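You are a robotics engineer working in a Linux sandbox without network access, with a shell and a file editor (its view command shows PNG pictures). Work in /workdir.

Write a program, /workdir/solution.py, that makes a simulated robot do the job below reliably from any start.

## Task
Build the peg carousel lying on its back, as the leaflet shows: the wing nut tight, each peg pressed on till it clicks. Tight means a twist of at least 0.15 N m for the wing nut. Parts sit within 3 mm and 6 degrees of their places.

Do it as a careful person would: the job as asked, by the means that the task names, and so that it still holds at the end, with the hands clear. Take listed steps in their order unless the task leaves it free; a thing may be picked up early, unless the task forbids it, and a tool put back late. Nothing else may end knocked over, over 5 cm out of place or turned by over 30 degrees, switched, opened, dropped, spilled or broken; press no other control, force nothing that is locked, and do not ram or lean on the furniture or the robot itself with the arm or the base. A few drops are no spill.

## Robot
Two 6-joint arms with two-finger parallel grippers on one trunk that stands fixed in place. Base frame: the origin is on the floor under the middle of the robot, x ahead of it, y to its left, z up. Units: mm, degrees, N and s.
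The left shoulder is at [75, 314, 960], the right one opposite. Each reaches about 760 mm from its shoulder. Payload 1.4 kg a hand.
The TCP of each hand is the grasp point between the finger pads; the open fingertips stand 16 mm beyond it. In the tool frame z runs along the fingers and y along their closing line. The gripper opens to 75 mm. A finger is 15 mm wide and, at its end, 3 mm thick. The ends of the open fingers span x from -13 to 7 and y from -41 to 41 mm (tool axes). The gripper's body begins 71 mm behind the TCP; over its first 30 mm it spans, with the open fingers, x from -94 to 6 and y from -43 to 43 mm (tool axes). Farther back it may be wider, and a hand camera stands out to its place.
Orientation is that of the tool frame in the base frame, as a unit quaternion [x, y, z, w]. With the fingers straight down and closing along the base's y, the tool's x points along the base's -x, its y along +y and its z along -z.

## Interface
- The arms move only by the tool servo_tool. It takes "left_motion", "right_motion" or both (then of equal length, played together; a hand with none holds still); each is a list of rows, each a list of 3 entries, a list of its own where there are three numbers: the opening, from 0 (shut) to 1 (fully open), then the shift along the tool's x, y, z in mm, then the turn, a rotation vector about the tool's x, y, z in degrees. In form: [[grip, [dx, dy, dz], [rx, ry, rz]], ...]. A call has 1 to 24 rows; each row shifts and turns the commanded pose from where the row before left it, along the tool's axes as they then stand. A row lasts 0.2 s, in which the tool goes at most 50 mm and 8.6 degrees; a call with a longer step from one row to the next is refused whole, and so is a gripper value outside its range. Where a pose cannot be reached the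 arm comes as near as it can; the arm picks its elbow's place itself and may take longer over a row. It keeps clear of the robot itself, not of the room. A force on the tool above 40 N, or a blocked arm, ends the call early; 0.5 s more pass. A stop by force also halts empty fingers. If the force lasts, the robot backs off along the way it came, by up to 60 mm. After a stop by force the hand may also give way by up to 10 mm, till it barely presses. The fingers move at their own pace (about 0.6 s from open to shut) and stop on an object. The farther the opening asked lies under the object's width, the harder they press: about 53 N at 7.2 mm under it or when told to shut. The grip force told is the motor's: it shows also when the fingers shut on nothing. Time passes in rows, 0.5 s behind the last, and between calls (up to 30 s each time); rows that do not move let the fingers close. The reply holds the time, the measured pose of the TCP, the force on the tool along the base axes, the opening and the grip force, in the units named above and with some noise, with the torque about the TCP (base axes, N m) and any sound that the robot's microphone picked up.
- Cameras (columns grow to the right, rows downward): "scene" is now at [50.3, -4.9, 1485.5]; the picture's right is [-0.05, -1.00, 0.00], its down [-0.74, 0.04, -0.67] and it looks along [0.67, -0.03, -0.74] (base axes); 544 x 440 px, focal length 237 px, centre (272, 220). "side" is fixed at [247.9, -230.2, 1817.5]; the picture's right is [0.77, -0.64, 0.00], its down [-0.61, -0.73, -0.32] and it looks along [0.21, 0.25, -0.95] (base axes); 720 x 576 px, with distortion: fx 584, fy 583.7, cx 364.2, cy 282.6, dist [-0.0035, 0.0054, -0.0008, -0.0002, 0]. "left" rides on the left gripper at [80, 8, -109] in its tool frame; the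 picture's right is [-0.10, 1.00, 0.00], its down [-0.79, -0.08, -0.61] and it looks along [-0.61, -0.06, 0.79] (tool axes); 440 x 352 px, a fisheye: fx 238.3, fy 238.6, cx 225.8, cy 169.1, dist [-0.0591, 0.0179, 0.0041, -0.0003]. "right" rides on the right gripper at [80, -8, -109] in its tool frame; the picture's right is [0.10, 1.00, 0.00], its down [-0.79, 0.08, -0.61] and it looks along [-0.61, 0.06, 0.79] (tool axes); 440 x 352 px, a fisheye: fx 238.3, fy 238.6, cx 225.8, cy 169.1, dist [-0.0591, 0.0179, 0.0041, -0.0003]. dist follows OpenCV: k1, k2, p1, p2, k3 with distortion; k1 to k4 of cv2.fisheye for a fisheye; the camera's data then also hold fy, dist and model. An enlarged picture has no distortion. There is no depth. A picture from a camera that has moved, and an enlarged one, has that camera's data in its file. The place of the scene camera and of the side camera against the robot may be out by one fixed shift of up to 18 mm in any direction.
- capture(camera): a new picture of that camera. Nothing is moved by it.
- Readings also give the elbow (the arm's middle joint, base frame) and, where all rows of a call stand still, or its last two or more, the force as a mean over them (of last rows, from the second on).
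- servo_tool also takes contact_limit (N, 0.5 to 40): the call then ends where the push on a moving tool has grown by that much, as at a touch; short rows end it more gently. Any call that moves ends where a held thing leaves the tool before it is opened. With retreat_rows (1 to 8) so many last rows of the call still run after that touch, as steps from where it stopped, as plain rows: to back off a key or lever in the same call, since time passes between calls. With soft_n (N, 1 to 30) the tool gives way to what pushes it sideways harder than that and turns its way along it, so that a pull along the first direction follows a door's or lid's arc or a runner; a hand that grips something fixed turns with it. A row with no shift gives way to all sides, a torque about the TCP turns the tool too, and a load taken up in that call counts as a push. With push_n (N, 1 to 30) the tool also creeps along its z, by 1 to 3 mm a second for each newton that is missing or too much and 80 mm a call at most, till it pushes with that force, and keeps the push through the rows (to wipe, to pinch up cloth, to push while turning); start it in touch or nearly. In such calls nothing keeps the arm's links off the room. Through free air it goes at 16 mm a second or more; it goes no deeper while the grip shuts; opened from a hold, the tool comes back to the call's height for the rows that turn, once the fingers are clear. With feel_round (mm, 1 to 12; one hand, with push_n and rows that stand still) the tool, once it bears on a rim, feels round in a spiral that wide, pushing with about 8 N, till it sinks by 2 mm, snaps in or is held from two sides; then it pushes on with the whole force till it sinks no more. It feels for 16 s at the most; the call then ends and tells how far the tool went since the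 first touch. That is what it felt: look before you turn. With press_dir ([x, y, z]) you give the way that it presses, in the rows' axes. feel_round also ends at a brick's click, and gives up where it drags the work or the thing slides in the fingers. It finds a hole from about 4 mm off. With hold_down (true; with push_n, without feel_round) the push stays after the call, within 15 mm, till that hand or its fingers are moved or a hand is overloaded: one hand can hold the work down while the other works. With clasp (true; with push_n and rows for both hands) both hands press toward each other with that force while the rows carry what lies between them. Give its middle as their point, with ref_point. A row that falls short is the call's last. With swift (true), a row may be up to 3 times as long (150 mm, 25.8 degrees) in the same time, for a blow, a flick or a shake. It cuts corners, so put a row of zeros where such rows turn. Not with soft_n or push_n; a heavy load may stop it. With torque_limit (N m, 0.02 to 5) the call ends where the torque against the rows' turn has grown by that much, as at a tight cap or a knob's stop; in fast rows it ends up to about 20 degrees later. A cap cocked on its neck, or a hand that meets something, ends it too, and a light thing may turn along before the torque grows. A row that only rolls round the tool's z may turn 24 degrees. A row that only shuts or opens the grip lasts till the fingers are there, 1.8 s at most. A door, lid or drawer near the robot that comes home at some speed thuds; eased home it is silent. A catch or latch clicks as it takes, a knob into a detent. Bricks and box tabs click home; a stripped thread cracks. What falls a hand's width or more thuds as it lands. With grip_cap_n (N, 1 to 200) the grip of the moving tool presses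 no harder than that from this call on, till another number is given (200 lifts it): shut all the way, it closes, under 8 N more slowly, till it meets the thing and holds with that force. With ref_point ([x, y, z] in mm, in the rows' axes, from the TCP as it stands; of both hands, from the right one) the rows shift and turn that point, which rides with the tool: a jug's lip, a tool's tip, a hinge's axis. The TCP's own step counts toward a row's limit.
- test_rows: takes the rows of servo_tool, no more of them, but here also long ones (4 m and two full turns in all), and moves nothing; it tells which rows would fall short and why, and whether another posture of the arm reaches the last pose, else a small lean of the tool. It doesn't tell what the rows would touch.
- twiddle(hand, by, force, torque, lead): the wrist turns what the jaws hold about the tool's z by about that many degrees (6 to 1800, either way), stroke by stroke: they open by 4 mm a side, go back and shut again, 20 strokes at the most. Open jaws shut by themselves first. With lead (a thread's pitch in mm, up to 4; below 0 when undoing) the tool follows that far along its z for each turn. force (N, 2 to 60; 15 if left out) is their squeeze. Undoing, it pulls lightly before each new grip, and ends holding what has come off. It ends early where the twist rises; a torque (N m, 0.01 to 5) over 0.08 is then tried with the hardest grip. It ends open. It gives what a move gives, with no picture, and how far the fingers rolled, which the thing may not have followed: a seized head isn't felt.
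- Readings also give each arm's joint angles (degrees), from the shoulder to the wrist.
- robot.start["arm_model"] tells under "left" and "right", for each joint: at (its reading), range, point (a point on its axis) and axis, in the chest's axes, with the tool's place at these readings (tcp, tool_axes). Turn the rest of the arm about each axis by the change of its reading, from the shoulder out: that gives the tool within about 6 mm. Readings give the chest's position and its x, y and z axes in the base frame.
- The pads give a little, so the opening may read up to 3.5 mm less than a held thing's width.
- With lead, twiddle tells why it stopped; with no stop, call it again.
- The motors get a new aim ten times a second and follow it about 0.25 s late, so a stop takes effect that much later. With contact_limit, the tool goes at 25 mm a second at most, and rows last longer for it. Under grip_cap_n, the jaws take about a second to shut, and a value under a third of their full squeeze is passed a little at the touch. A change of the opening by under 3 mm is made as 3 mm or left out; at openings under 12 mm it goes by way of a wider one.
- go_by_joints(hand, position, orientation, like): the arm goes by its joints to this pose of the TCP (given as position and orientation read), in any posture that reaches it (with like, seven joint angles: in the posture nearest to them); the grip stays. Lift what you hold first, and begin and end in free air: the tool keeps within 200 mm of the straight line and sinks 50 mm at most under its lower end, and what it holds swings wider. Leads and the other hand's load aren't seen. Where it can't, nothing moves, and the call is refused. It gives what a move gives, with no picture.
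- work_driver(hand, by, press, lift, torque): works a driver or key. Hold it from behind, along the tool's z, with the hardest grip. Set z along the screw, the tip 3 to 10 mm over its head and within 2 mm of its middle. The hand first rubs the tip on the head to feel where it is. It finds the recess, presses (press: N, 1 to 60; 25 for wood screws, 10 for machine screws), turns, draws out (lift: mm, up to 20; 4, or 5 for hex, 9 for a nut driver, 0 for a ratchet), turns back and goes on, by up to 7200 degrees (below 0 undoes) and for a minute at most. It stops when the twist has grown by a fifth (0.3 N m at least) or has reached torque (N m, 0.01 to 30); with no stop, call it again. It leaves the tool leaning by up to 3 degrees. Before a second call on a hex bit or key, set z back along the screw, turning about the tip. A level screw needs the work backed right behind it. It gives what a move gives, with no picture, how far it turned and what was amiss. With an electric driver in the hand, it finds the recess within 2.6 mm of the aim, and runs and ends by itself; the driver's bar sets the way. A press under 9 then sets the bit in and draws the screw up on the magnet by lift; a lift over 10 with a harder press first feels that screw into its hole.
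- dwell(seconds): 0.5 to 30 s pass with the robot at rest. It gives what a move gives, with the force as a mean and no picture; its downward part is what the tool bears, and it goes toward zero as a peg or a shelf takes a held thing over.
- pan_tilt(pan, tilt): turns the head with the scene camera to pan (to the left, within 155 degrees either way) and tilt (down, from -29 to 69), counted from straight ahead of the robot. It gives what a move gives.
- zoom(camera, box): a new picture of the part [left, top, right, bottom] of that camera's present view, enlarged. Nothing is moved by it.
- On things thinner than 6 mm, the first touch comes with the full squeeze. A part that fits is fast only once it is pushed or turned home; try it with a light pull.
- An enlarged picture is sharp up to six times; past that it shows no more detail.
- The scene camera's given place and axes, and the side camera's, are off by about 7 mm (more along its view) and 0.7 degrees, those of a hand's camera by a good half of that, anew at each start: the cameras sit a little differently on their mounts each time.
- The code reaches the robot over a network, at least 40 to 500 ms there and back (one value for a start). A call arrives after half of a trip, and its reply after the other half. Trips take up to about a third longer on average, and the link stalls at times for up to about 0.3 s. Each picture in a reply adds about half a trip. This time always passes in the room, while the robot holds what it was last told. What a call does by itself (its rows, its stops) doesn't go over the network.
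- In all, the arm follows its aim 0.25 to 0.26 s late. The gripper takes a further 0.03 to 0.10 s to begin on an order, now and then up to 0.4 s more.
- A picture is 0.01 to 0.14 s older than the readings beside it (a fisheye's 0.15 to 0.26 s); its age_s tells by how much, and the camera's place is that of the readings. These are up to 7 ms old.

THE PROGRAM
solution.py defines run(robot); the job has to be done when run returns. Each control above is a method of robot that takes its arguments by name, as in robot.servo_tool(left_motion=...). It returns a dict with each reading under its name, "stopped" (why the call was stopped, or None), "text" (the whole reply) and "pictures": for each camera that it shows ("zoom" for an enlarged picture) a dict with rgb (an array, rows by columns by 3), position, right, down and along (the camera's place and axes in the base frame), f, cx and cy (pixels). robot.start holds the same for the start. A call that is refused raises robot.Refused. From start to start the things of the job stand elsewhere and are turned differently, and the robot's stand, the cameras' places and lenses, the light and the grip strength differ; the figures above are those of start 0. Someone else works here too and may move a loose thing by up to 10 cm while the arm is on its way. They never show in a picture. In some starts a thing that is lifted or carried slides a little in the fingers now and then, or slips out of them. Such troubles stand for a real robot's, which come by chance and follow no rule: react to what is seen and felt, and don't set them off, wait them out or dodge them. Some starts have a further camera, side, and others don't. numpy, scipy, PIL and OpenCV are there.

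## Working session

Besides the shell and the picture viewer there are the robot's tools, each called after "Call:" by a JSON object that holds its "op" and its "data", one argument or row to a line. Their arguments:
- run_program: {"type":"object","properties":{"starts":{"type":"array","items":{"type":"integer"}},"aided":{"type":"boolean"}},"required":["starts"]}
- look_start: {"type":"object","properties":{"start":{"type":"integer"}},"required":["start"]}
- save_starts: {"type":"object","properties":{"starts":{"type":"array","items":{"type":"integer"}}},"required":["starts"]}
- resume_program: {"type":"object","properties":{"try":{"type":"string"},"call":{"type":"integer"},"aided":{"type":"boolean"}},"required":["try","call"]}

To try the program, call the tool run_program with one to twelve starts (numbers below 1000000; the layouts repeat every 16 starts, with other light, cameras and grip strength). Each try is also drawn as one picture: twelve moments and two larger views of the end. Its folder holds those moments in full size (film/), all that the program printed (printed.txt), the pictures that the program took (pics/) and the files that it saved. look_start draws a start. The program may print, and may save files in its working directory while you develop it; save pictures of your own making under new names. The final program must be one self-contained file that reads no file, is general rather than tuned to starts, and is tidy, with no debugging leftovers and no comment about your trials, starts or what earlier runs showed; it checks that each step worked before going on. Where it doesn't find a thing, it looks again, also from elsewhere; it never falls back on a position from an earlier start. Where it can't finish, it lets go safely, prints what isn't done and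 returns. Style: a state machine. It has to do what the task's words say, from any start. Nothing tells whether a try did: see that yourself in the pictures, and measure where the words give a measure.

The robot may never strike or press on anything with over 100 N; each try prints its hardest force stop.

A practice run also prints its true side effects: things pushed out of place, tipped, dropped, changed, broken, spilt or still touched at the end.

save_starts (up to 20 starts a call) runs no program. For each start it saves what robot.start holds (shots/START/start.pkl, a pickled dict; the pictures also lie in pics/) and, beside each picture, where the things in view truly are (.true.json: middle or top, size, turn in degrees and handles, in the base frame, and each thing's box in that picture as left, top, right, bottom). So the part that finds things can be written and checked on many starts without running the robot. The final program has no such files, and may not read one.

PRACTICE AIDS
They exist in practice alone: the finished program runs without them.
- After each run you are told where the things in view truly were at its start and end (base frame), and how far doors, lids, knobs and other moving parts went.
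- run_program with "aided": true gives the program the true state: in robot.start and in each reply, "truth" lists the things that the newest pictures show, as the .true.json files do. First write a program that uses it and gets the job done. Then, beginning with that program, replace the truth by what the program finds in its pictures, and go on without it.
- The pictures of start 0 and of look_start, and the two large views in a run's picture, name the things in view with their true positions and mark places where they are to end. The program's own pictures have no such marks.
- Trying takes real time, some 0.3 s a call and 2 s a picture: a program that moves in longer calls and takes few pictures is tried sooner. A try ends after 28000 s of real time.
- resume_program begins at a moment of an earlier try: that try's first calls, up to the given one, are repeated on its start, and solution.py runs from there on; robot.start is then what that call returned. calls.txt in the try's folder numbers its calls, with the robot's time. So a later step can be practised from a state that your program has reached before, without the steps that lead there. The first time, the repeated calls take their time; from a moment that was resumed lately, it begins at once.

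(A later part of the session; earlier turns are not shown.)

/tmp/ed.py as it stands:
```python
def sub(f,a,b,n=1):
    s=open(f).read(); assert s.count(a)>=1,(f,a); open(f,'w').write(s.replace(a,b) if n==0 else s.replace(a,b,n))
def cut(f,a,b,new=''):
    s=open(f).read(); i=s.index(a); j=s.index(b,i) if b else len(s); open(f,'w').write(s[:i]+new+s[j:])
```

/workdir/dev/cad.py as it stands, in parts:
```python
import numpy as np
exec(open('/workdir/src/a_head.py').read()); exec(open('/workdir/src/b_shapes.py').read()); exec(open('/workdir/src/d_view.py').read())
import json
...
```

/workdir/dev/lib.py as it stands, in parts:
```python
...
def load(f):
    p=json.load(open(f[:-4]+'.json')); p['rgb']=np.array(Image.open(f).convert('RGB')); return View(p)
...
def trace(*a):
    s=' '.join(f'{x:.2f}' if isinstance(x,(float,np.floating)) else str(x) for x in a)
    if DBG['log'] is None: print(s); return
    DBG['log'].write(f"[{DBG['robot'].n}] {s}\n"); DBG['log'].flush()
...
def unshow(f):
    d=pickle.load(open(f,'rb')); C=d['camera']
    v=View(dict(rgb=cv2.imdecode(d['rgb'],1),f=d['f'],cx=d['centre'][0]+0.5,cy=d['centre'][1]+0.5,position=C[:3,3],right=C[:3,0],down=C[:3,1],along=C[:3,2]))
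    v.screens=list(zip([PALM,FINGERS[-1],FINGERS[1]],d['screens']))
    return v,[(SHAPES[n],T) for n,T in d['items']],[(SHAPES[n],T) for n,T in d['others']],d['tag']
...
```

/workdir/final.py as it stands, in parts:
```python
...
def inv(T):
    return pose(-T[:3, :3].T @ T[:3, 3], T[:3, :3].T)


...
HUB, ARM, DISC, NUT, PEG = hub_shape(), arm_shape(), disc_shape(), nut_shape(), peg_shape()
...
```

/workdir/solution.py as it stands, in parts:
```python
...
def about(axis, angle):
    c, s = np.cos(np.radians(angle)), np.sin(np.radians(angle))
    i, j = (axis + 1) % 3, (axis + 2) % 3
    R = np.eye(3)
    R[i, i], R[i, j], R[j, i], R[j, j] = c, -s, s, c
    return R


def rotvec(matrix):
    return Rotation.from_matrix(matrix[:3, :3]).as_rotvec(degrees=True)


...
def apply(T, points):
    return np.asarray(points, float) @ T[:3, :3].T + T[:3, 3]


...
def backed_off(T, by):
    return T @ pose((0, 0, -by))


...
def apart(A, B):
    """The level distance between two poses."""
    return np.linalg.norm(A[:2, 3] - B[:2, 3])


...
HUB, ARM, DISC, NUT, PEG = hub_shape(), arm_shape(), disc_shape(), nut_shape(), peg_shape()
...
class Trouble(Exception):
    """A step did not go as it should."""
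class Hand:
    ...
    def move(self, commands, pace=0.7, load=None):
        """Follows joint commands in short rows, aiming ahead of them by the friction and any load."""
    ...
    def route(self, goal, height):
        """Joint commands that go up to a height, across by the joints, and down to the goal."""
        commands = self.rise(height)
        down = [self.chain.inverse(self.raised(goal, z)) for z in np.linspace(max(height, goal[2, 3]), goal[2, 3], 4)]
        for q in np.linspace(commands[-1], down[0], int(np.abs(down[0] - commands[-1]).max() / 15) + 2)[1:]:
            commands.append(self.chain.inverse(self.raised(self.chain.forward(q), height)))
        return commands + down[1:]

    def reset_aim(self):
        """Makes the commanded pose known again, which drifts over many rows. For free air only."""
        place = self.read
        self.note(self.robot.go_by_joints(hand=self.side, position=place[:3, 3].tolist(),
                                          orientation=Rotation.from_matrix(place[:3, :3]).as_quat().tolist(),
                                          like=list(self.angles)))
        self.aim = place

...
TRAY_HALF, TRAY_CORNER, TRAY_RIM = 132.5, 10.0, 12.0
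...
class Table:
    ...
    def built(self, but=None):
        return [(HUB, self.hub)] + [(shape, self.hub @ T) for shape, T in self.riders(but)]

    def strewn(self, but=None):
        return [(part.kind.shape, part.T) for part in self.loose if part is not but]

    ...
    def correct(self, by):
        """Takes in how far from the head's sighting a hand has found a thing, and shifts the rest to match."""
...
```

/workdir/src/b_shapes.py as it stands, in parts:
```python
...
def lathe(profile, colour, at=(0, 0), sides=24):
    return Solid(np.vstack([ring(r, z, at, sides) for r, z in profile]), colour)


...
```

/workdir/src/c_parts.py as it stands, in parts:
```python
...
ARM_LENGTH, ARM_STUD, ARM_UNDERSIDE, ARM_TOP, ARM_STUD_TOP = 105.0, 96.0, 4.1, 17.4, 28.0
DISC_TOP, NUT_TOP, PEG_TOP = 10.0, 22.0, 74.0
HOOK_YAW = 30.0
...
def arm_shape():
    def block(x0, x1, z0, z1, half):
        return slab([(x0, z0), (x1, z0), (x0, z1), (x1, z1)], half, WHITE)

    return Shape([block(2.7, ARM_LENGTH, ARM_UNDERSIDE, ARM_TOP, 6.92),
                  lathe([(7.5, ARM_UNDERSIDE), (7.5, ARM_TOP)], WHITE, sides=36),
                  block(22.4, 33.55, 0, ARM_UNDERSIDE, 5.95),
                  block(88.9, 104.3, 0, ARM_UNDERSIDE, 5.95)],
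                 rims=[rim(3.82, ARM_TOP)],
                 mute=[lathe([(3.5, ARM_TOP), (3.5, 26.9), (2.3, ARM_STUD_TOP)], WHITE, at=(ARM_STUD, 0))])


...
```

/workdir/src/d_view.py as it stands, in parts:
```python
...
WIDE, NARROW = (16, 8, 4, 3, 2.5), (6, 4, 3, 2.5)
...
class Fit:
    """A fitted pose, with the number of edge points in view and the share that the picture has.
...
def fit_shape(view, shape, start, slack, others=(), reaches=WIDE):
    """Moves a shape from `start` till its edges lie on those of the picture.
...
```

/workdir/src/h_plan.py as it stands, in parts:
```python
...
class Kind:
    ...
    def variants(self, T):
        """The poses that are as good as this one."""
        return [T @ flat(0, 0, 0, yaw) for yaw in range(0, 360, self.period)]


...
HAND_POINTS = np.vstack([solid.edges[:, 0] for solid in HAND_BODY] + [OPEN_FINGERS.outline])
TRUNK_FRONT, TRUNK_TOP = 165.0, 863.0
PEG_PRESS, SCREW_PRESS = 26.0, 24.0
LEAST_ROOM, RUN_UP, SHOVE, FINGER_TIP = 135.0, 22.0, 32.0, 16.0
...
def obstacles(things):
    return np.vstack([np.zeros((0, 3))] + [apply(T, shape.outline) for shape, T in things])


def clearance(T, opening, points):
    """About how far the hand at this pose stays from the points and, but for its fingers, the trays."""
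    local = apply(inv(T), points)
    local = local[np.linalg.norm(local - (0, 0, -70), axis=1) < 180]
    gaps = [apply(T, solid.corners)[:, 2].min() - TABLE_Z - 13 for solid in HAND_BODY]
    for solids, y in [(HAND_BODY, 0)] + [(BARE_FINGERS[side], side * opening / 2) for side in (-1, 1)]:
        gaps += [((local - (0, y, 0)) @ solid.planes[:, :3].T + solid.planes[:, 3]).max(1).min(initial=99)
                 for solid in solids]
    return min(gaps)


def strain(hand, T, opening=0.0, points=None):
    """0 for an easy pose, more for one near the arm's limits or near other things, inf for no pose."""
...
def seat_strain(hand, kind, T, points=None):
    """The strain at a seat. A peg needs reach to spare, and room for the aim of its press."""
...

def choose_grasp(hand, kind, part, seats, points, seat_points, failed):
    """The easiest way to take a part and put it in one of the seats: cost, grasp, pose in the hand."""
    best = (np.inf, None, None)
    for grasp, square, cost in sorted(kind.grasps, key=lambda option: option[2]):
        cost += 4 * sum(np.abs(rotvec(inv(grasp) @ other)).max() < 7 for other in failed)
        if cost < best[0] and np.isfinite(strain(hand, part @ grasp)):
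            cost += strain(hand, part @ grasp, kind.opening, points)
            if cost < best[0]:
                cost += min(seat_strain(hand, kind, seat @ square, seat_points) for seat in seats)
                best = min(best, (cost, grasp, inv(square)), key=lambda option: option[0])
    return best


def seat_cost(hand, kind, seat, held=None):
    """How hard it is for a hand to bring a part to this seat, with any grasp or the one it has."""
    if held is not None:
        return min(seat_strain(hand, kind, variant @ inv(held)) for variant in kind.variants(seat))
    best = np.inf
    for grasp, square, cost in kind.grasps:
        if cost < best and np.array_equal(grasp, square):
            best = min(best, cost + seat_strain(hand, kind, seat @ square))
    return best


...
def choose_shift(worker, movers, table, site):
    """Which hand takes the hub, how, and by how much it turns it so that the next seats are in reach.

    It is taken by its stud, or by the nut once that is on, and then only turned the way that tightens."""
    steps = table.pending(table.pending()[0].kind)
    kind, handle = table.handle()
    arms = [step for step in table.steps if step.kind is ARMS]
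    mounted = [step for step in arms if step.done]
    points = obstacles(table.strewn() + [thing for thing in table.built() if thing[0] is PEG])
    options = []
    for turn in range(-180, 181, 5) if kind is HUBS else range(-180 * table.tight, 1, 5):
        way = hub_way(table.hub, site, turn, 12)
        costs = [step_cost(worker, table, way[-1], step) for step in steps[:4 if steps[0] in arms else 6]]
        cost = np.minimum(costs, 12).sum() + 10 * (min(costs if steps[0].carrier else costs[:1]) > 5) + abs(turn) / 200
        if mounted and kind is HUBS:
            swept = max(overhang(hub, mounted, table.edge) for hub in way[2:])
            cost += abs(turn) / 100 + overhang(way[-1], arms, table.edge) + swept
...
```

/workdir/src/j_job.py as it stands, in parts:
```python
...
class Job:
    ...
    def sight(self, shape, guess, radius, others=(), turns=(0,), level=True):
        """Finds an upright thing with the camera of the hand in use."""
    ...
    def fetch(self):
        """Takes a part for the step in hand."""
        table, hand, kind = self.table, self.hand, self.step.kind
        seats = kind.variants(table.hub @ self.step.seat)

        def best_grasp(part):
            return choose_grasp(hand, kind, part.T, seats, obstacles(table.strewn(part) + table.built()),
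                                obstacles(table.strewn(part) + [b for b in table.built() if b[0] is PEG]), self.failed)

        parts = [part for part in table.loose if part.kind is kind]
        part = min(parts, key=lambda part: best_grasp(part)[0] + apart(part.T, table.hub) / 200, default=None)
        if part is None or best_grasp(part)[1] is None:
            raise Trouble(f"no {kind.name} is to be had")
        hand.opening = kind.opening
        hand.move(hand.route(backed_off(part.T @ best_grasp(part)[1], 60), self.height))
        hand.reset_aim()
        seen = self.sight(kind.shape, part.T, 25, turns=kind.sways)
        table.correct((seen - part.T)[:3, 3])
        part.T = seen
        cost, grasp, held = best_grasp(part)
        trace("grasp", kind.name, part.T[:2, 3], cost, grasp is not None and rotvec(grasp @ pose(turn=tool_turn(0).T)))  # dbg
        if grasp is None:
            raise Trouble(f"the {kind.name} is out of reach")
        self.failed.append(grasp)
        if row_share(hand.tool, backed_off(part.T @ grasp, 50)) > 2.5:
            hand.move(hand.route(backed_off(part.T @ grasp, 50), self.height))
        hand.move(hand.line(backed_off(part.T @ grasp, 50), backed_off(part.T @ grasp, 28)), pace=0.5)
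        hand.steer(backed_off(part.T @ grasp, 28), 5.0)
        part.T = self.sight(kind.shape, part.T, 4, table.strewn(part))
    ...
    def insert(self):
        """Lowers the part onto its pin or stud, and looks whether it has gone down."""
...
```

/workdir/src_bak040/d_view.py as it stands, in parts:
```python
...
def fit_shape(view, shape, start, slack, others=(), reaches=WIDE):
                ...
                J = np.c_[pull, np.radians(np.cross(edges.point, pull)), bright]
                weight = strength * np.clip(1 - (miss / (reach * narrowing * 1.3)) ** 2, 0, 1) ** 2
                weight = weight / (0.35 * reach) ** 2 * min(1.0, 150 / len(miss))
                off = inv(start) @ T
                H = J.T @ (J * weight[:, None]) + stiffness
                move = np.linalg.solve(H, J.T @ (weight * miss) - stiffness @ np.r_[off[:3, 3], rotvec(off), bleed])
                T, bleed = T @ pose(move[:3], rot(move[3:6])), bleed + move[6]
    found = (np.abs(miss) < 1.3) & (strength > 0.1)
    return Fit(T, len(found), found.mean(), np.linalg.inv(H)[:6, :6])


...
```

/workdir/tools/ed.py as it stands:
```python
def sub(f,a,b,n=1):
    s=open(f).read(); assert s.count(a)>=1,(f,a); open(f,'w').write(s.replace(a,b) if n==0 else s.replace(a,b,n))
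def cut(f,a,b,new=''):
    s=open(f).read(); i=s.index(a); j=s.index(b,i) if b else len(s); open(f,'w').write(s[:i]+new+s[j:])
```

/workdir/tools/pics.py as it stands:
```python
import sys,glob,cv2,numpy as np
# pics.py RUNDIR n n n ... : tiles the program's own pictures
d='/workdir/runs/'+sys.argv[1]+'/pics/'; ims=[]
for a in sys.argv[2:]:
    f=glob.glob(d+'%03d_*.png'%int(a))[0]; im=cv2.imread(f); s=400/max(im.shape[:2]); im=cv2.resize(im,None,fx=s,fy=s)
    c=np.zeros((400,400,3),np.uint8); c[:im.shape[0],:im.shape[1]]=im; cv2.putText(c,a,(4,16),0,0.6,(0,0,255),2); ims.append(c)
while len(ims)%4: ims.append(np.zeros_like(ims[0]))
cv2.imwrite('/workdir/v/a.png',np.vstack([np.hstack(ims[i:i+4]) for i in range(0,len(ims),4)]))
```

```bash
cd /workdir && cp src_bak040/d_view.py src/d_view.py && python - <<'E'
import sys; sys.path.insert(0,'tools')
from ed import *
f='src/d_view.py'
sub(f,'''    return Fit(T, len(found), found.mean(), np.linalg.inv(H)[:6, :6])''','''    fit = Fit(T, len(found), found.mean(), np.linalg.inv(H)[:6, :6])
    key = found[edges.point[:, 0] < 7]
    fit.key = (key.mean() if len(key) else 1, len(key))
    return fit''')
E
cat > dev/t_cross.py <<'E'
import sys,glob; sys.path.insert(0,'/workdir/dev')
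from lib import *
res={}
for f in sorted(glob.glob('/workdir/runs/039_*/dbg_*.pkl')+glob.glob('/workdir/runs/040_*/dbg_*.pkl')):
    d=pickle.load(open(f,'rb'))
    t=d['tag'].split(' ')[0]
    if t in('first','hub'): continue
    v,items,others,tag=unshow(f)
    if t=='seats':
        items=[o for o in others if o[0] is ARM]; others=others+unshow(f)[1]
    for it in items:
        if it[0] is not ARM: continue
        oo=[o for o in others+items if o is not it]
        fit=fit_shape(v,it[0],it[1],(2,2,1,1,1,2),oo,NARROW if t in('survey','seats') else (2.5,))
        if fit.count>20 and fit.share>0.4 and fit.key[1]>=15: res.setdefault((t,it[1][2,3]>742),[]).append((round(fit.key[0],2),fit.key[1],round(fit.share,2),f.split('runs/')[1]))
for t,L in sorted(res.items()):
    L.sort(); print(t,len(L),np.percentile([l[0] for l in L],[0,1,5,25,50,90])*100, np.percentile([l[1] for l in L],[0,1,5,25,50,90])); print('   ',L[:7])
E
time python dev/t_cross.py
```

```text
('held', False) 52 [71.  76.6 82.5 89.8 93.  95. ] [32.  34.5 37.5 49.  75.  83. ]
    [(0.71, 69, 0.6, '039_start82/dbg_0093_0.pkl'), (0.82, 38, 0.81, '039_start85/dbg_0124_0.pkl'), (0.82, 49, 0.75, '039_start86/dbg_0202_0.pkl'), (0.83, 47, 0.84, '039_start78/dbg_0308_0.pkl'), (0.85, 46, 0.83, '039_start78/dbg_0408_0.pkl'), (0.85, 78, 0.84, '039_start85/dbg_0254_0.pkl'), (0.86, 42, 0.88, '039_start95/dbg_0069_0.pkl')]
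('held', True) 355 [30.  35.1 70.7 84.  93.  98. ] [37.  38.  45.  79.5 86.  98. ]
    [(0.3, 91, 0.41, '039_start86/dbg_0302_0.pkl'), (0.3, 97, 0.42, '039_start86/dbg_0288_0.pkl'), (0.32, 97, 0.45, '039_start86/dbg_0280_0.pkl'), (0.34, 92, 0.45, '039_start86/dbg_0297_0.pkl'), (0.36, 92, 0.46, '039_start86/dbg_0284_0.pkl'), (0.43, 97, 0.5, '039_start86/dbg_0262_0.pkl'), (0.51, 43, 0.58, '040_start89/dbg_0083_0.pkl')]
('released', False) 71 [60.  64.2 74.5 90.  96.  99. ] [30.  33.5 42.  54.5 77.  80. ]
    [(0.6, 30, 0.78, '039_start78/dbg_0313_0.pkl'), (0.66, 47, 0.78, '039_start71/dbg_0200_0.pkl'), (0.7, 47, 0.73, '039_start82/dbg_0098_0.pkl'), (0.73, 41, 0.76, '040_start89/dbg_0336_0.pkl'), (0.76, 46, 0.72, '039_start82/dbg_0144_0.pkl'), (0.76, 50, 0.82, '039_start86/dbg_0102_0.pkl'), (0.77, 65, 0.74, '039_start81/dbg_0119_0.pkl')]
('released', True) 20 [57.  58.5 64.6 77.2 82.5 94. ] [38.  39.3 44.6 53.5 60.  80.1]
    [(0.57, 56, 0.5, '039_start86/dbg_0249_0.pkl'), (0.65, 46, 0.77, '039_start82/dbg_0271_0.pkl'), (0.71, 45, 0.6, '040_start89/dbg_0174_0.pkl'), (0.72, 46, 0.76, '039_start78/dbg_0370_0.pkl'), (0.75, 56, 0.72, '039_start71/dbg_0327_0.pkl'), (0.78, 60, 0.84, '039_start81/dbg_0166_0.pkl'), (0.79, 38, 0.8, '039_start82/dbg_0178_0.pkl')]
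('seats', False) 15 [ 91.  91.  91.  96.  98. 100.] [35.  38.6 53.2 61.5 67.  77.8]
    [(0.91, 79, 0.96, '039_start86/dbg_0351_0.pkl'), (0.91, 79, 0.97, '039_start86/dbg_0313_0.pkl'), (0.94, 35, 0.8, '039_start64/dbg_0733_0.pkl'), (0.95, 76, 0.98, '039_start71/dbg_0137_0.pkl'), (0.97, 62, 0.98, '039_start86/dbg_0313_0.pkl'), (0.97, 73, 0.97, '039_start86/dbg_0313_0.pkl'), (0.97, 73, 0.97, '039_start86/dbg_0351_0.pkl')]
('seats', True) 30 [ 89.   89.6  91.   96.   98.  100. ] [19.  23.1 45.2 67.2 71.  74.1]
    [(0.89, 19, 0.9, '039_start95/dbg_0840_0.pkl'), (0.91, 33, 0.8, '040_start89/dbg_0920_0.pkl'), (0.91, 74, 0.97, '039_start82/dbg_0370_0.pkl'), (0.91, 82, 0.96, '039_start78/dbg_0257_0.pkl'), (0.95, 60, 0.99, '039_start78/dbg_0257_0.pkl'), (0.96, 67, 0.98, '039_start82/dbg_0370_0.pkl'), (0.96, 71, 0.95, '039_start74/dbg_0318_0.pkl')]
('sight', False) 22 [29.  30.  35.1 90.3 94.  98.8] [73.  73.8 77.  80.  92.  98. ]
    [(0.29, 73, 0.57, '039_start86/dbg_0252_0.pkl'), (0.34, 80, 0.71, '039_start86/dbg_0255_0.pkl'), (0.55, 78, 0.76, '039_start71/dbg_0046_0.pkl'), (0.77, 99, 0.84, '040_start89/dbg_0266_0.pkl'), (0.81, 83, 0.9, '040_start89/dbg_0342_0.pkl'), (0.9, 86, 0.9, '039_start64/dbg_0184_0.pkl'), (0.91, 99, 0.97, '039_start95/dbg_0042_0.pkl')]
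('sight', True) 174 [39.  64.4 76.7 90.  96.  99. ] [76. 76. 77. 81. 83. 98.]
    [(0.39, 98, 0.77, '039_start71/dbg_0118_0.pkl'), (0.52, 83, 0.76, '039_start85/dbg_0234_0.pkl'), (0.69, 83, 0.82, '039_start64/dbg_0181_0.pkl'), (0.71, 82, 0.83, '039_start72/dbg_0216_0.pkl'), (0.71, 99, 0.77, '039_start82/dbg_0106_0.pkl'), (0.73, 98, 0.83, '039_start82/dbg_0044_0.pkl'), (0.73, 98, 0.9, '039_start86/dbg_0073_0.pkl')]
('survey', False) 87 [ 97.   98.7  99.  100.  100.  100. ] [15. 15. 50. 61. 67. 69.]
    [(0.97, 67, 0.94, '039_start82/dbg_0370_1.pkl'), (0.99, 67, 0.93, '039_start74/dbg_0318_1.pkl'), (0.99, 67, 0.94, '039_start74/dbg_0318_1.pkl'), (0.99, 67, 0.95, '039_start74/dbg_0290_1.pkl'), (0.99, 67, 0.97, '039_start74/dbg_0290_1.pkl'), (0.99, 67, 0.97, '039_start74/dbg_0318_2.pkl'), (0.99, 67, 0.97, '039_start82/dbg_0370_3.pkl')]
('survey', True) 259 [ 57.   61.6  96.9  99.   99.  100. ] [15.  24.3 66.  68.  72.  77. ]
    [(0.57, 76, 0.89, '039_start86/dbg_0011_2.pkl'), (0.58, 77, 0.88, '039_start86/dbg_0011_1.pkl'), (0.61, 76, 0.9, '039_start86/dbg_0011_1.pkl'), (0.62, 76, 0.9, '039_start86/dbg_0011_1.pkl'), (0.7, 76, 0.9, '039_start86/dbg_0351_1.pkl'), (0.7, 76, 0.91, '039_start86/dbg_0351_2.pkl'), (0.81, 67, 0.92, '039_start86/dbg_0011_1.pkl')]
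real	0m54.:00s
user	0m59.310s
sys	0m0.771s
```

```bash
cd /workdir && cp src_bak040/d_view.py src/d_view.py && python - <<'E'
import sys; sys.path.insert(0,'tools')
from ed import *
f='src/d_view.py'
sub(f,'''    return Fit(T, len(found), found.mean(), np.linalg.inv(H)[:6, :6])''','''    share = found.mean()
    eye = found[edges.point[:, 0] < ARM_EYE]
    if shape is ARM and len(eye) >= 15:  # An arm's long sides match wherever it lies along them; its eye does not.
        share = min(share, 1.3 * eye.mean())
    return Fit(T, len(found), share, np.linalg.inv(H)[:6, :6])''')
f='src/c_parts.py'
sub(f,'DISC_TOP, NUT_TOP, PEG_TOP = 10.0, 22.0, 74.0','ARM_EYE, DISC_TOP, NUT_TOP, PEG_TOP = 7.5, 10.0, 22.0, 74.0')
sub(f,'lathe([(7.5, ARM_UNDERSIDE), (7.5, ARM_TOP)]','lathe([(ARM_EYE, ARM_UNDERSIDE), (ARM_EYE, ARM_TOP)]')
E
for d in runs/03[2379]_* runs/040_*; do awk -v d=$(basename $d) '/ plan /{k=$3} /STATE/{if($3!="recover")s=$3} /TROUBLE/{print d,k,s,$0}' $d/log.txt | cut -c1-130; done | grep -v "no .* is to be had" | grep -i "not where\|moved"
```

```text
032_start18 peg fetch [866] TROUBLE a part is not where it was seen before
032_start18 peg fetch [885] TROUBLE a part is not where it was seen before
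032_start24 peg locate [933] TROUBLE a part is not where it was seen before
032_start24 peg locate [946] TROUBLE a part is not where it was seen before
033_start50 peg align [647] TROUBLE an arm is not where it was seen before
033_start50 peg align [681] TROUBLE an arm is not where it was seen before
033_start50 peg align [743] TROUBLE an arm is not where it was seen before
033_start51 peg align [601] TROUBLE an arm is not where it was seen before
033_start51 peg align [666] TROUBLE an arm is not where it was seen before
033_start51 peg align [816] TROUBLE an arm is not where it was seen before
033_start51 peg align [948] TROUBLE an arm is not where it was seen before
033_start51 peg align [1007] TROUBLE an arm is not where it was seen before
033_start52 arm fetch [148] TROUBLE a part is not where it was seen before
033_start52 arm fetch [168] TROUBLE a part is not where it was seen before
033_start52 arm fetch [188] TROUBLE a part is not where it was seen before
033_start52 arm fetch [208] TROUBLE a part is not where it was seen before
033_start53 arm shift_hub [19] TROUBLE a part is not where it was seen before
033_start53 wing screw [458] TROUBLE a part is not where it was seen before
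033_start53 peg locate [644] TROUBLE a part is not where it was seen before
033_start53 peg align [859] TROUBLE an arm is not where it was seen before
033_start53 peg align [941] TROUBLE an arm is not where it was seen before
033_start54 arm insert [105] TROUBLE the hub is not where it was seen before
033_start54 peg align [1242] TROUBLE an arm is not where it was seen before
033_start54 peg align [1313] TROUBLE an arm is not where it was seen before
033_start54 peg align [1392] TROUBLE an arm is not where it was seen before
033_start54 peg align [1465] TROUBLE an arm is not where it was seen before
033_start55 wing fetch [329] TROUBLE a part is not where it was seen before
033_start55 wing screw [394] TROUBLE a part is not where it was seen before
033_start55 wing screw [480] TROUBLE a part is not where it was seen before
033_start55 peg align [701] TROUBLE an arm is not where it was seen before
033_start55 peg align [768] TROUBLE an arm is not where it was seen before
033_start56 disc fetch [260] TROUBLE a part is not where it was seen before
033_start58 arm locate [15] TROUBLE a part is not where it was seen before
033_start58 peg align [661] TROUBLE an arm is not where it was seen before
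033_start58 peg align [735] TROUBLE an arm is not where it was seen before
033_start58 peg align [823] TROUBLE an arm is not where it was seen before
033_start58 peg align [963] TROUBLE an arm is not where it was seen before
033_start60 peg fetch [1004] TROUBLE a part is not where it was seen before
033_start60 peg align [1069] TROUBLE an arm is not where it was seen before
033_start61 wing screw [336] TROUBLE a part is not where it was seen before
033_start61 wing screw [455] TROUBLE a part is not where it was seen before
033_start61 peg align [665] TROUBLE an arm is not where it was seen before
033_start63 peg align [730] TROUBLE an arm is not where it was seen before
033_start63 peg align [951] TROUBLE an arm is not where it was seen before
033_start63 peg carry [996] TROUBLE an arm is not where it was seen before
037_start64 peg fetch [689] TROUBLE a part is not where it was seen before
037_start71 wing screw [469] TROUBLE a part is not where it was seen before
037_start71 wing screw [506] TROUBLE a part is not where it was seen before
037_start71 wing screw [543] TROUBLE it found no way there; nothing moved
037_start71 wing reach_nut [563] TROUBLE a part is not where it was seen before
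037_start72 arm shift_hub [20] TROUBLE a part is not where it was seen before
037_start72 peg look_down [719] TROUBLE an arm is not where it was seen before
037_start74 disc look_down [288] TROUBLE the hub is not where it was seen before
037_start77 arm fetch [221] TROUBLE a part is not where it was seen before
039_start64 peg fetch [611] TROUBLE a part is not where it was seen before
039_start64 peg align [723] TROUBLE an arm is not where it was seen before
039_start64 peg align [747] TROUBLE an arm is not where it was seen before
039_start71 peg look_down [734] TROUBLE an arm is not where it was seen before
039_start71 peg look_down [752] TROUBLE an arm is not where it was seen before
039_start71 peg look_down [797] TROUBLE an arm is not where it was seen before
039_start81 arm locate [17] TROUBLE a part is not where it was seen before
039_start85 peg fetch [597] TROUBLE a part is not where it was seen before
039_start85 peg fetch [617] TROUBLE a part is not where it was seen before
039_start85 peg fetch [774] TROUBLE a part is not where it was seen before
```

```bash
cd /workdir && for s in 101 106; do grep -n "pan_tilt" runs/041_start$s/calls.txt | tr '\n' ' '; echo; done; python - <<'E'
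import cv2,glob,numpy as np
rows=[]
for s in (101,106,104,111):
    fs=sorted(glob.glob(f'/workdir/runs/041_start{s}/pics/*_scene.png'),key=lambda f:int(f.split('/')[-1].split('_')[0]))[1:3]
    ims=[]
    for f in fs:
        n=int(f.split('/')[-1].split('_')[0]); im=cv2.imread(f.replace('%03d_scene'%n,'%03d_zoom'%(n+1))); im=cv2.resize(im,(780,int(780*im.shape[0]/im.shape[1])))[150:480]; cv2.putText(im,f'{s}:{n}',(4,16),0,0.6,(0,0,255),2); ims.append(im)
    rows.append(np.hstack(ims))
cv2.imwrite('/workdir/v/a.png',np.vstack(rows))
E
```

```text
5:5 11.0 s pan_tilt 273:273 340.9 s pan_tilt 641:641 972.9 s pan_tilt 913:913 1356.3 s pan_tilt 
5:5 11.5 s pan_tilt 301:301 410.9 s pan_tilt 585:585 938.2 s pan_tilt 869:869 1336.1 s pan_tilt 
```

View /workdir/v/a.png

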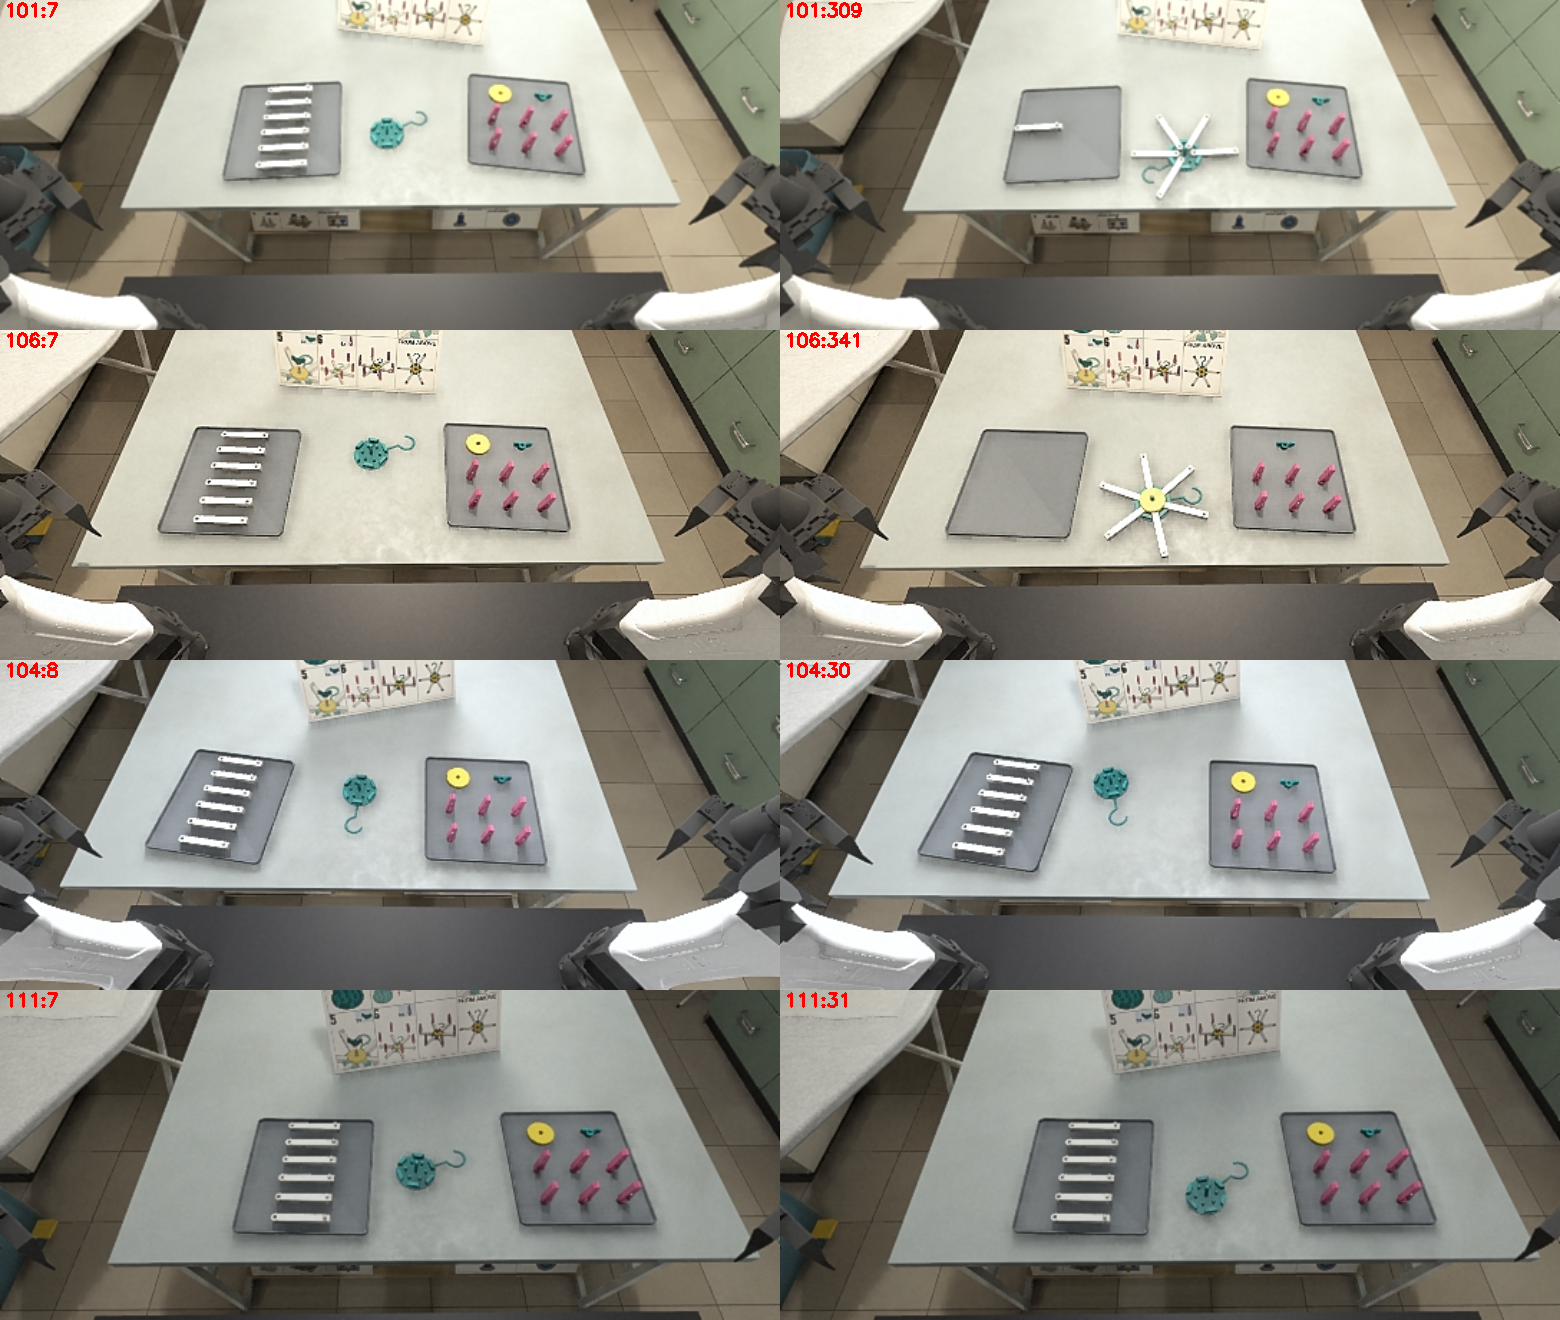

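```bash
cd /workdir && ls runs/041_start106/pics | grep png | awk -F_ '$1>318 && $1<365' | tr '\n' ' '; python tools/pics.py 041_start106 $(ls runs/041_start106/pics | grep png | awk -F_ '$1>322 && $1<365 && ($1<341||$1>346){print $1}' | head -12)
```

```text
322_zoom.png 323_zoom.png 327_zoom.png 331_zoom.png 334_zoom.png 335_zoom.png 341_scene.png 342_zoom.png 343_zoom.png 344_zoom.png 345_zoom.png 346_zoom.png 350_zoom.png 351_zoom.png 354_zoom.png 356_zoom.png 
```

View /workdir/v/a.png

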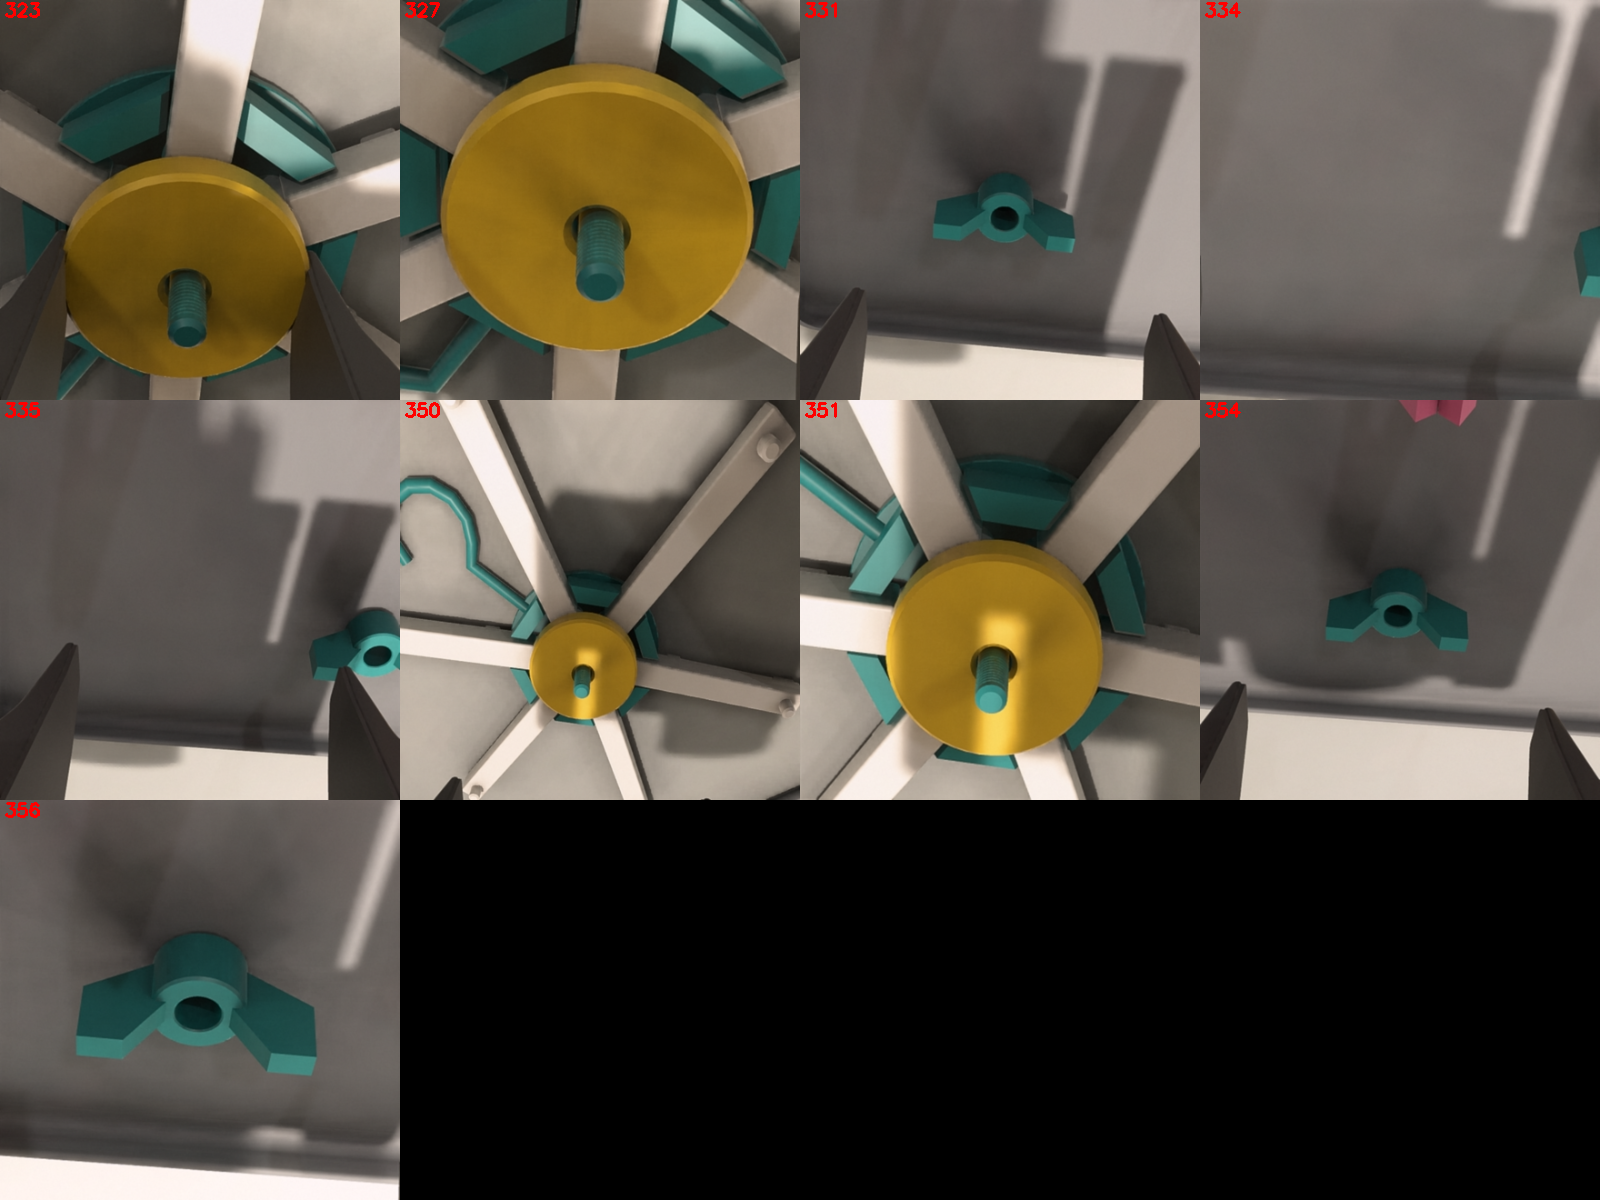

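```bash
cd /workdir && python - <<'E'
import sys; sys.path.insert(0,'tools')
from ed import *
f='src/h_plan.py'
cut(f,'def choose_grasp(','def seat_cost(','''def easiest_grasp(hand, kind, part, opening, points, seats, seat_points, failed):
    best = (np.inf, None, None)
    for grasp, square, cost in sorted(kind.grasps, key=lambda option: option[2]):
        cost += 4 * sum(np.abs(rotvec(inv(grasp) @ other)).max() < 7 for other in failed)
        if cost < best[0] and np.isfinite(strain(hand, part @ grasp)):
            cost += strain(hand, part @ grasp, opening, points)
            if cost < best[0]:
                cost += min(seat_strain(hand, kind, seat @ square, seat_points) for seat in seats)
                best = min(best, (cost, grasp, inv(square)), key=lambda option: option[0])
    return best


def choose_grasp(hand, table, step, part, failed):
    """The easiest way to take a part for a step: cost, grasp, the part's pose in the hand, opening.

    Where room is short the fingers open less, and at worst they slip in past what lies low."""
    kind, things = step.kind, table.strewn(part) + table.built()
    seats = kind.variants(table.hub @ step.seat)
    seat_points = obstacles(table.strewn(part) + pegs_among(table.built()))
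    points = np.vstack([obstacles(things)] + [apply(tray, RIM_POINTS) for tray in table.trays])
    for extra, opening, near in ((0, kind.opening, points), (10, kind.width + NARROW_PLAY, points),
                                 (30, kind.width + NARROW_PLAY, obstacles(pegs_among(things)))):
        cost, grasp, held = easiest_grasp(hand, kind, part.T, opening, near, seats, seat_points, failed)
        if grasp is not None:
            break
    return cost + extra, grasp, held, opening


''')
sub(f,'''def clearance(''','''def pegs_among(things):
    return [thing for thing in things if thing[0] is PEG]


def clearance(''')
sub(f,'''table.strewn() + [thing for thing in table.built() if thing[0] is PEG])''','''table.strewn() + pegs_among(table.built()))''')
sub(f,'''TRUNK_FRONT, TRUNK_TOP = 165.0, 863.0
''','''RIM_POINTS = np.array([about(2, side) @ (TRAY_HALF - 2, along, TRAY_RIM)
                       for side in range(0, 360, 90) for along in range(-126, 127, 6)])
TRUNK_FRONT, TRUNK_TOP, NARROW_PLAY = 165.0, 863.0, 9.0
''')
f='src/j_job.py'
cut(f,'''        seats = kind.variants(table.hub @ self.step.seat)

        def best_grasp''','''        trace("grasp", kind.name''','''        options = [(part, *choose_grasp(hand, table, self.step, part, self.failed))
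                   for part in table.loose if part.kind is kind]
        if not any(np.isfinite(option[1]) for option in options):
            raise Trouble(f"no {kind.name} is to be had")
        part, _, grasp, _, hand.opening = min(options, key=lambda o: o[1] + apart(o[0].T, table.hub) / 200)
        hand.move(hand.route(backed_off(part.T @ grasp, 60), self.height))
        hand.reset_aim()
        seen = self.sight(kind.shape, part.T, 25, turns=kind.sways)
        table.correct((seen - part.T)[:3, 3])
        part.T = seen
        _, grasp, held, hand.opening = choose_grasp(hand, table, self.step, part, self.failed)
''')
sub(f,'''trace("grasp", kind.name, part.T[:2, 3], cost,''','''trace("grasp", kind.name, part.T[:2, 3], _, hand.opening,''')
E
sed -n '/def fetch/,/def carry/p' src/j_job.py; cp /tmp/plain.py solution.py; cat solution.py
```

```text
    def fetch(self):
        """Takes a part for the step in hand."""
        table, hand, kind = self.table, self.hand, self.step.kind
        options = [(part, *choose_grasp(hand, table, self.step, part, self.failed))
                   for part in table.loose if part.kind is kind]
        if not any(np.isfinite(option[1]) for option in options):
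            raise Trouble(f"no {kind.name} is to be had")
        part, _, grasp, _, hand.opening = min(options, key=lambda o: o[1] + apart(o[0].T, table.hub) / 200)
        hand.move(hand.route(backed_off(part.T @ grasp, 60), self.height))
        hand.reset_aim()
        seen = self.sight(kind.shape, part.T, 25, turns=kind.sways)
        table.correct((seen - part.T)[:3, 3])
        part.T = seen
        _, grasp, held, hand.opening = choose_grasp(hand, table, self.step, part, self.failed)
        trace("grasp", kind.name, part.T[:2, 3], _, hand.opening, grasp is not None and rotvec(grasp @ pose(turn=tool_turn(0).T)))  # dbg
        if grasp is None:
            raise Trouble(f"the {kind.name} is out of reach")
        self.failed.append(grasp)
        if row_share(hand.tool, backed_off(part.T @ grasp, 50)) > 2.5:
            hand.move(hand.route(backed_off(part.T @ grasp, 50), self.height))
        hand.move(hand.line(backed_off(part.T @ grasp, 50), backed_off(part.T @ grasp, 28)), pace=0.5)
        hand.steer(backed_off(part.T @ grasp, 28), 5.0)
        part.T = self.sight(kind.shape, part.T, 4, table.strewn(part))
        if apart(part.T, seen) > 12:
            raise Trouble(f"the {kind.name} has moved")
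        self.close_in(kind, part.T @ grasp)
        table.loose.remove(part)
        self.part, self.held = part, held @ pose(((inv(hand.tool @ held) @ part.T)[:3, 3] * (1, 0, 1)))
        self.task = self.carry
        return self.locate if kind is PEGS else self.carry

    def carry(self):
import sys; sys.path.insert(0,'/workdir/dev')
from lib import *
def run(robot):
    dev_run(robot)
```

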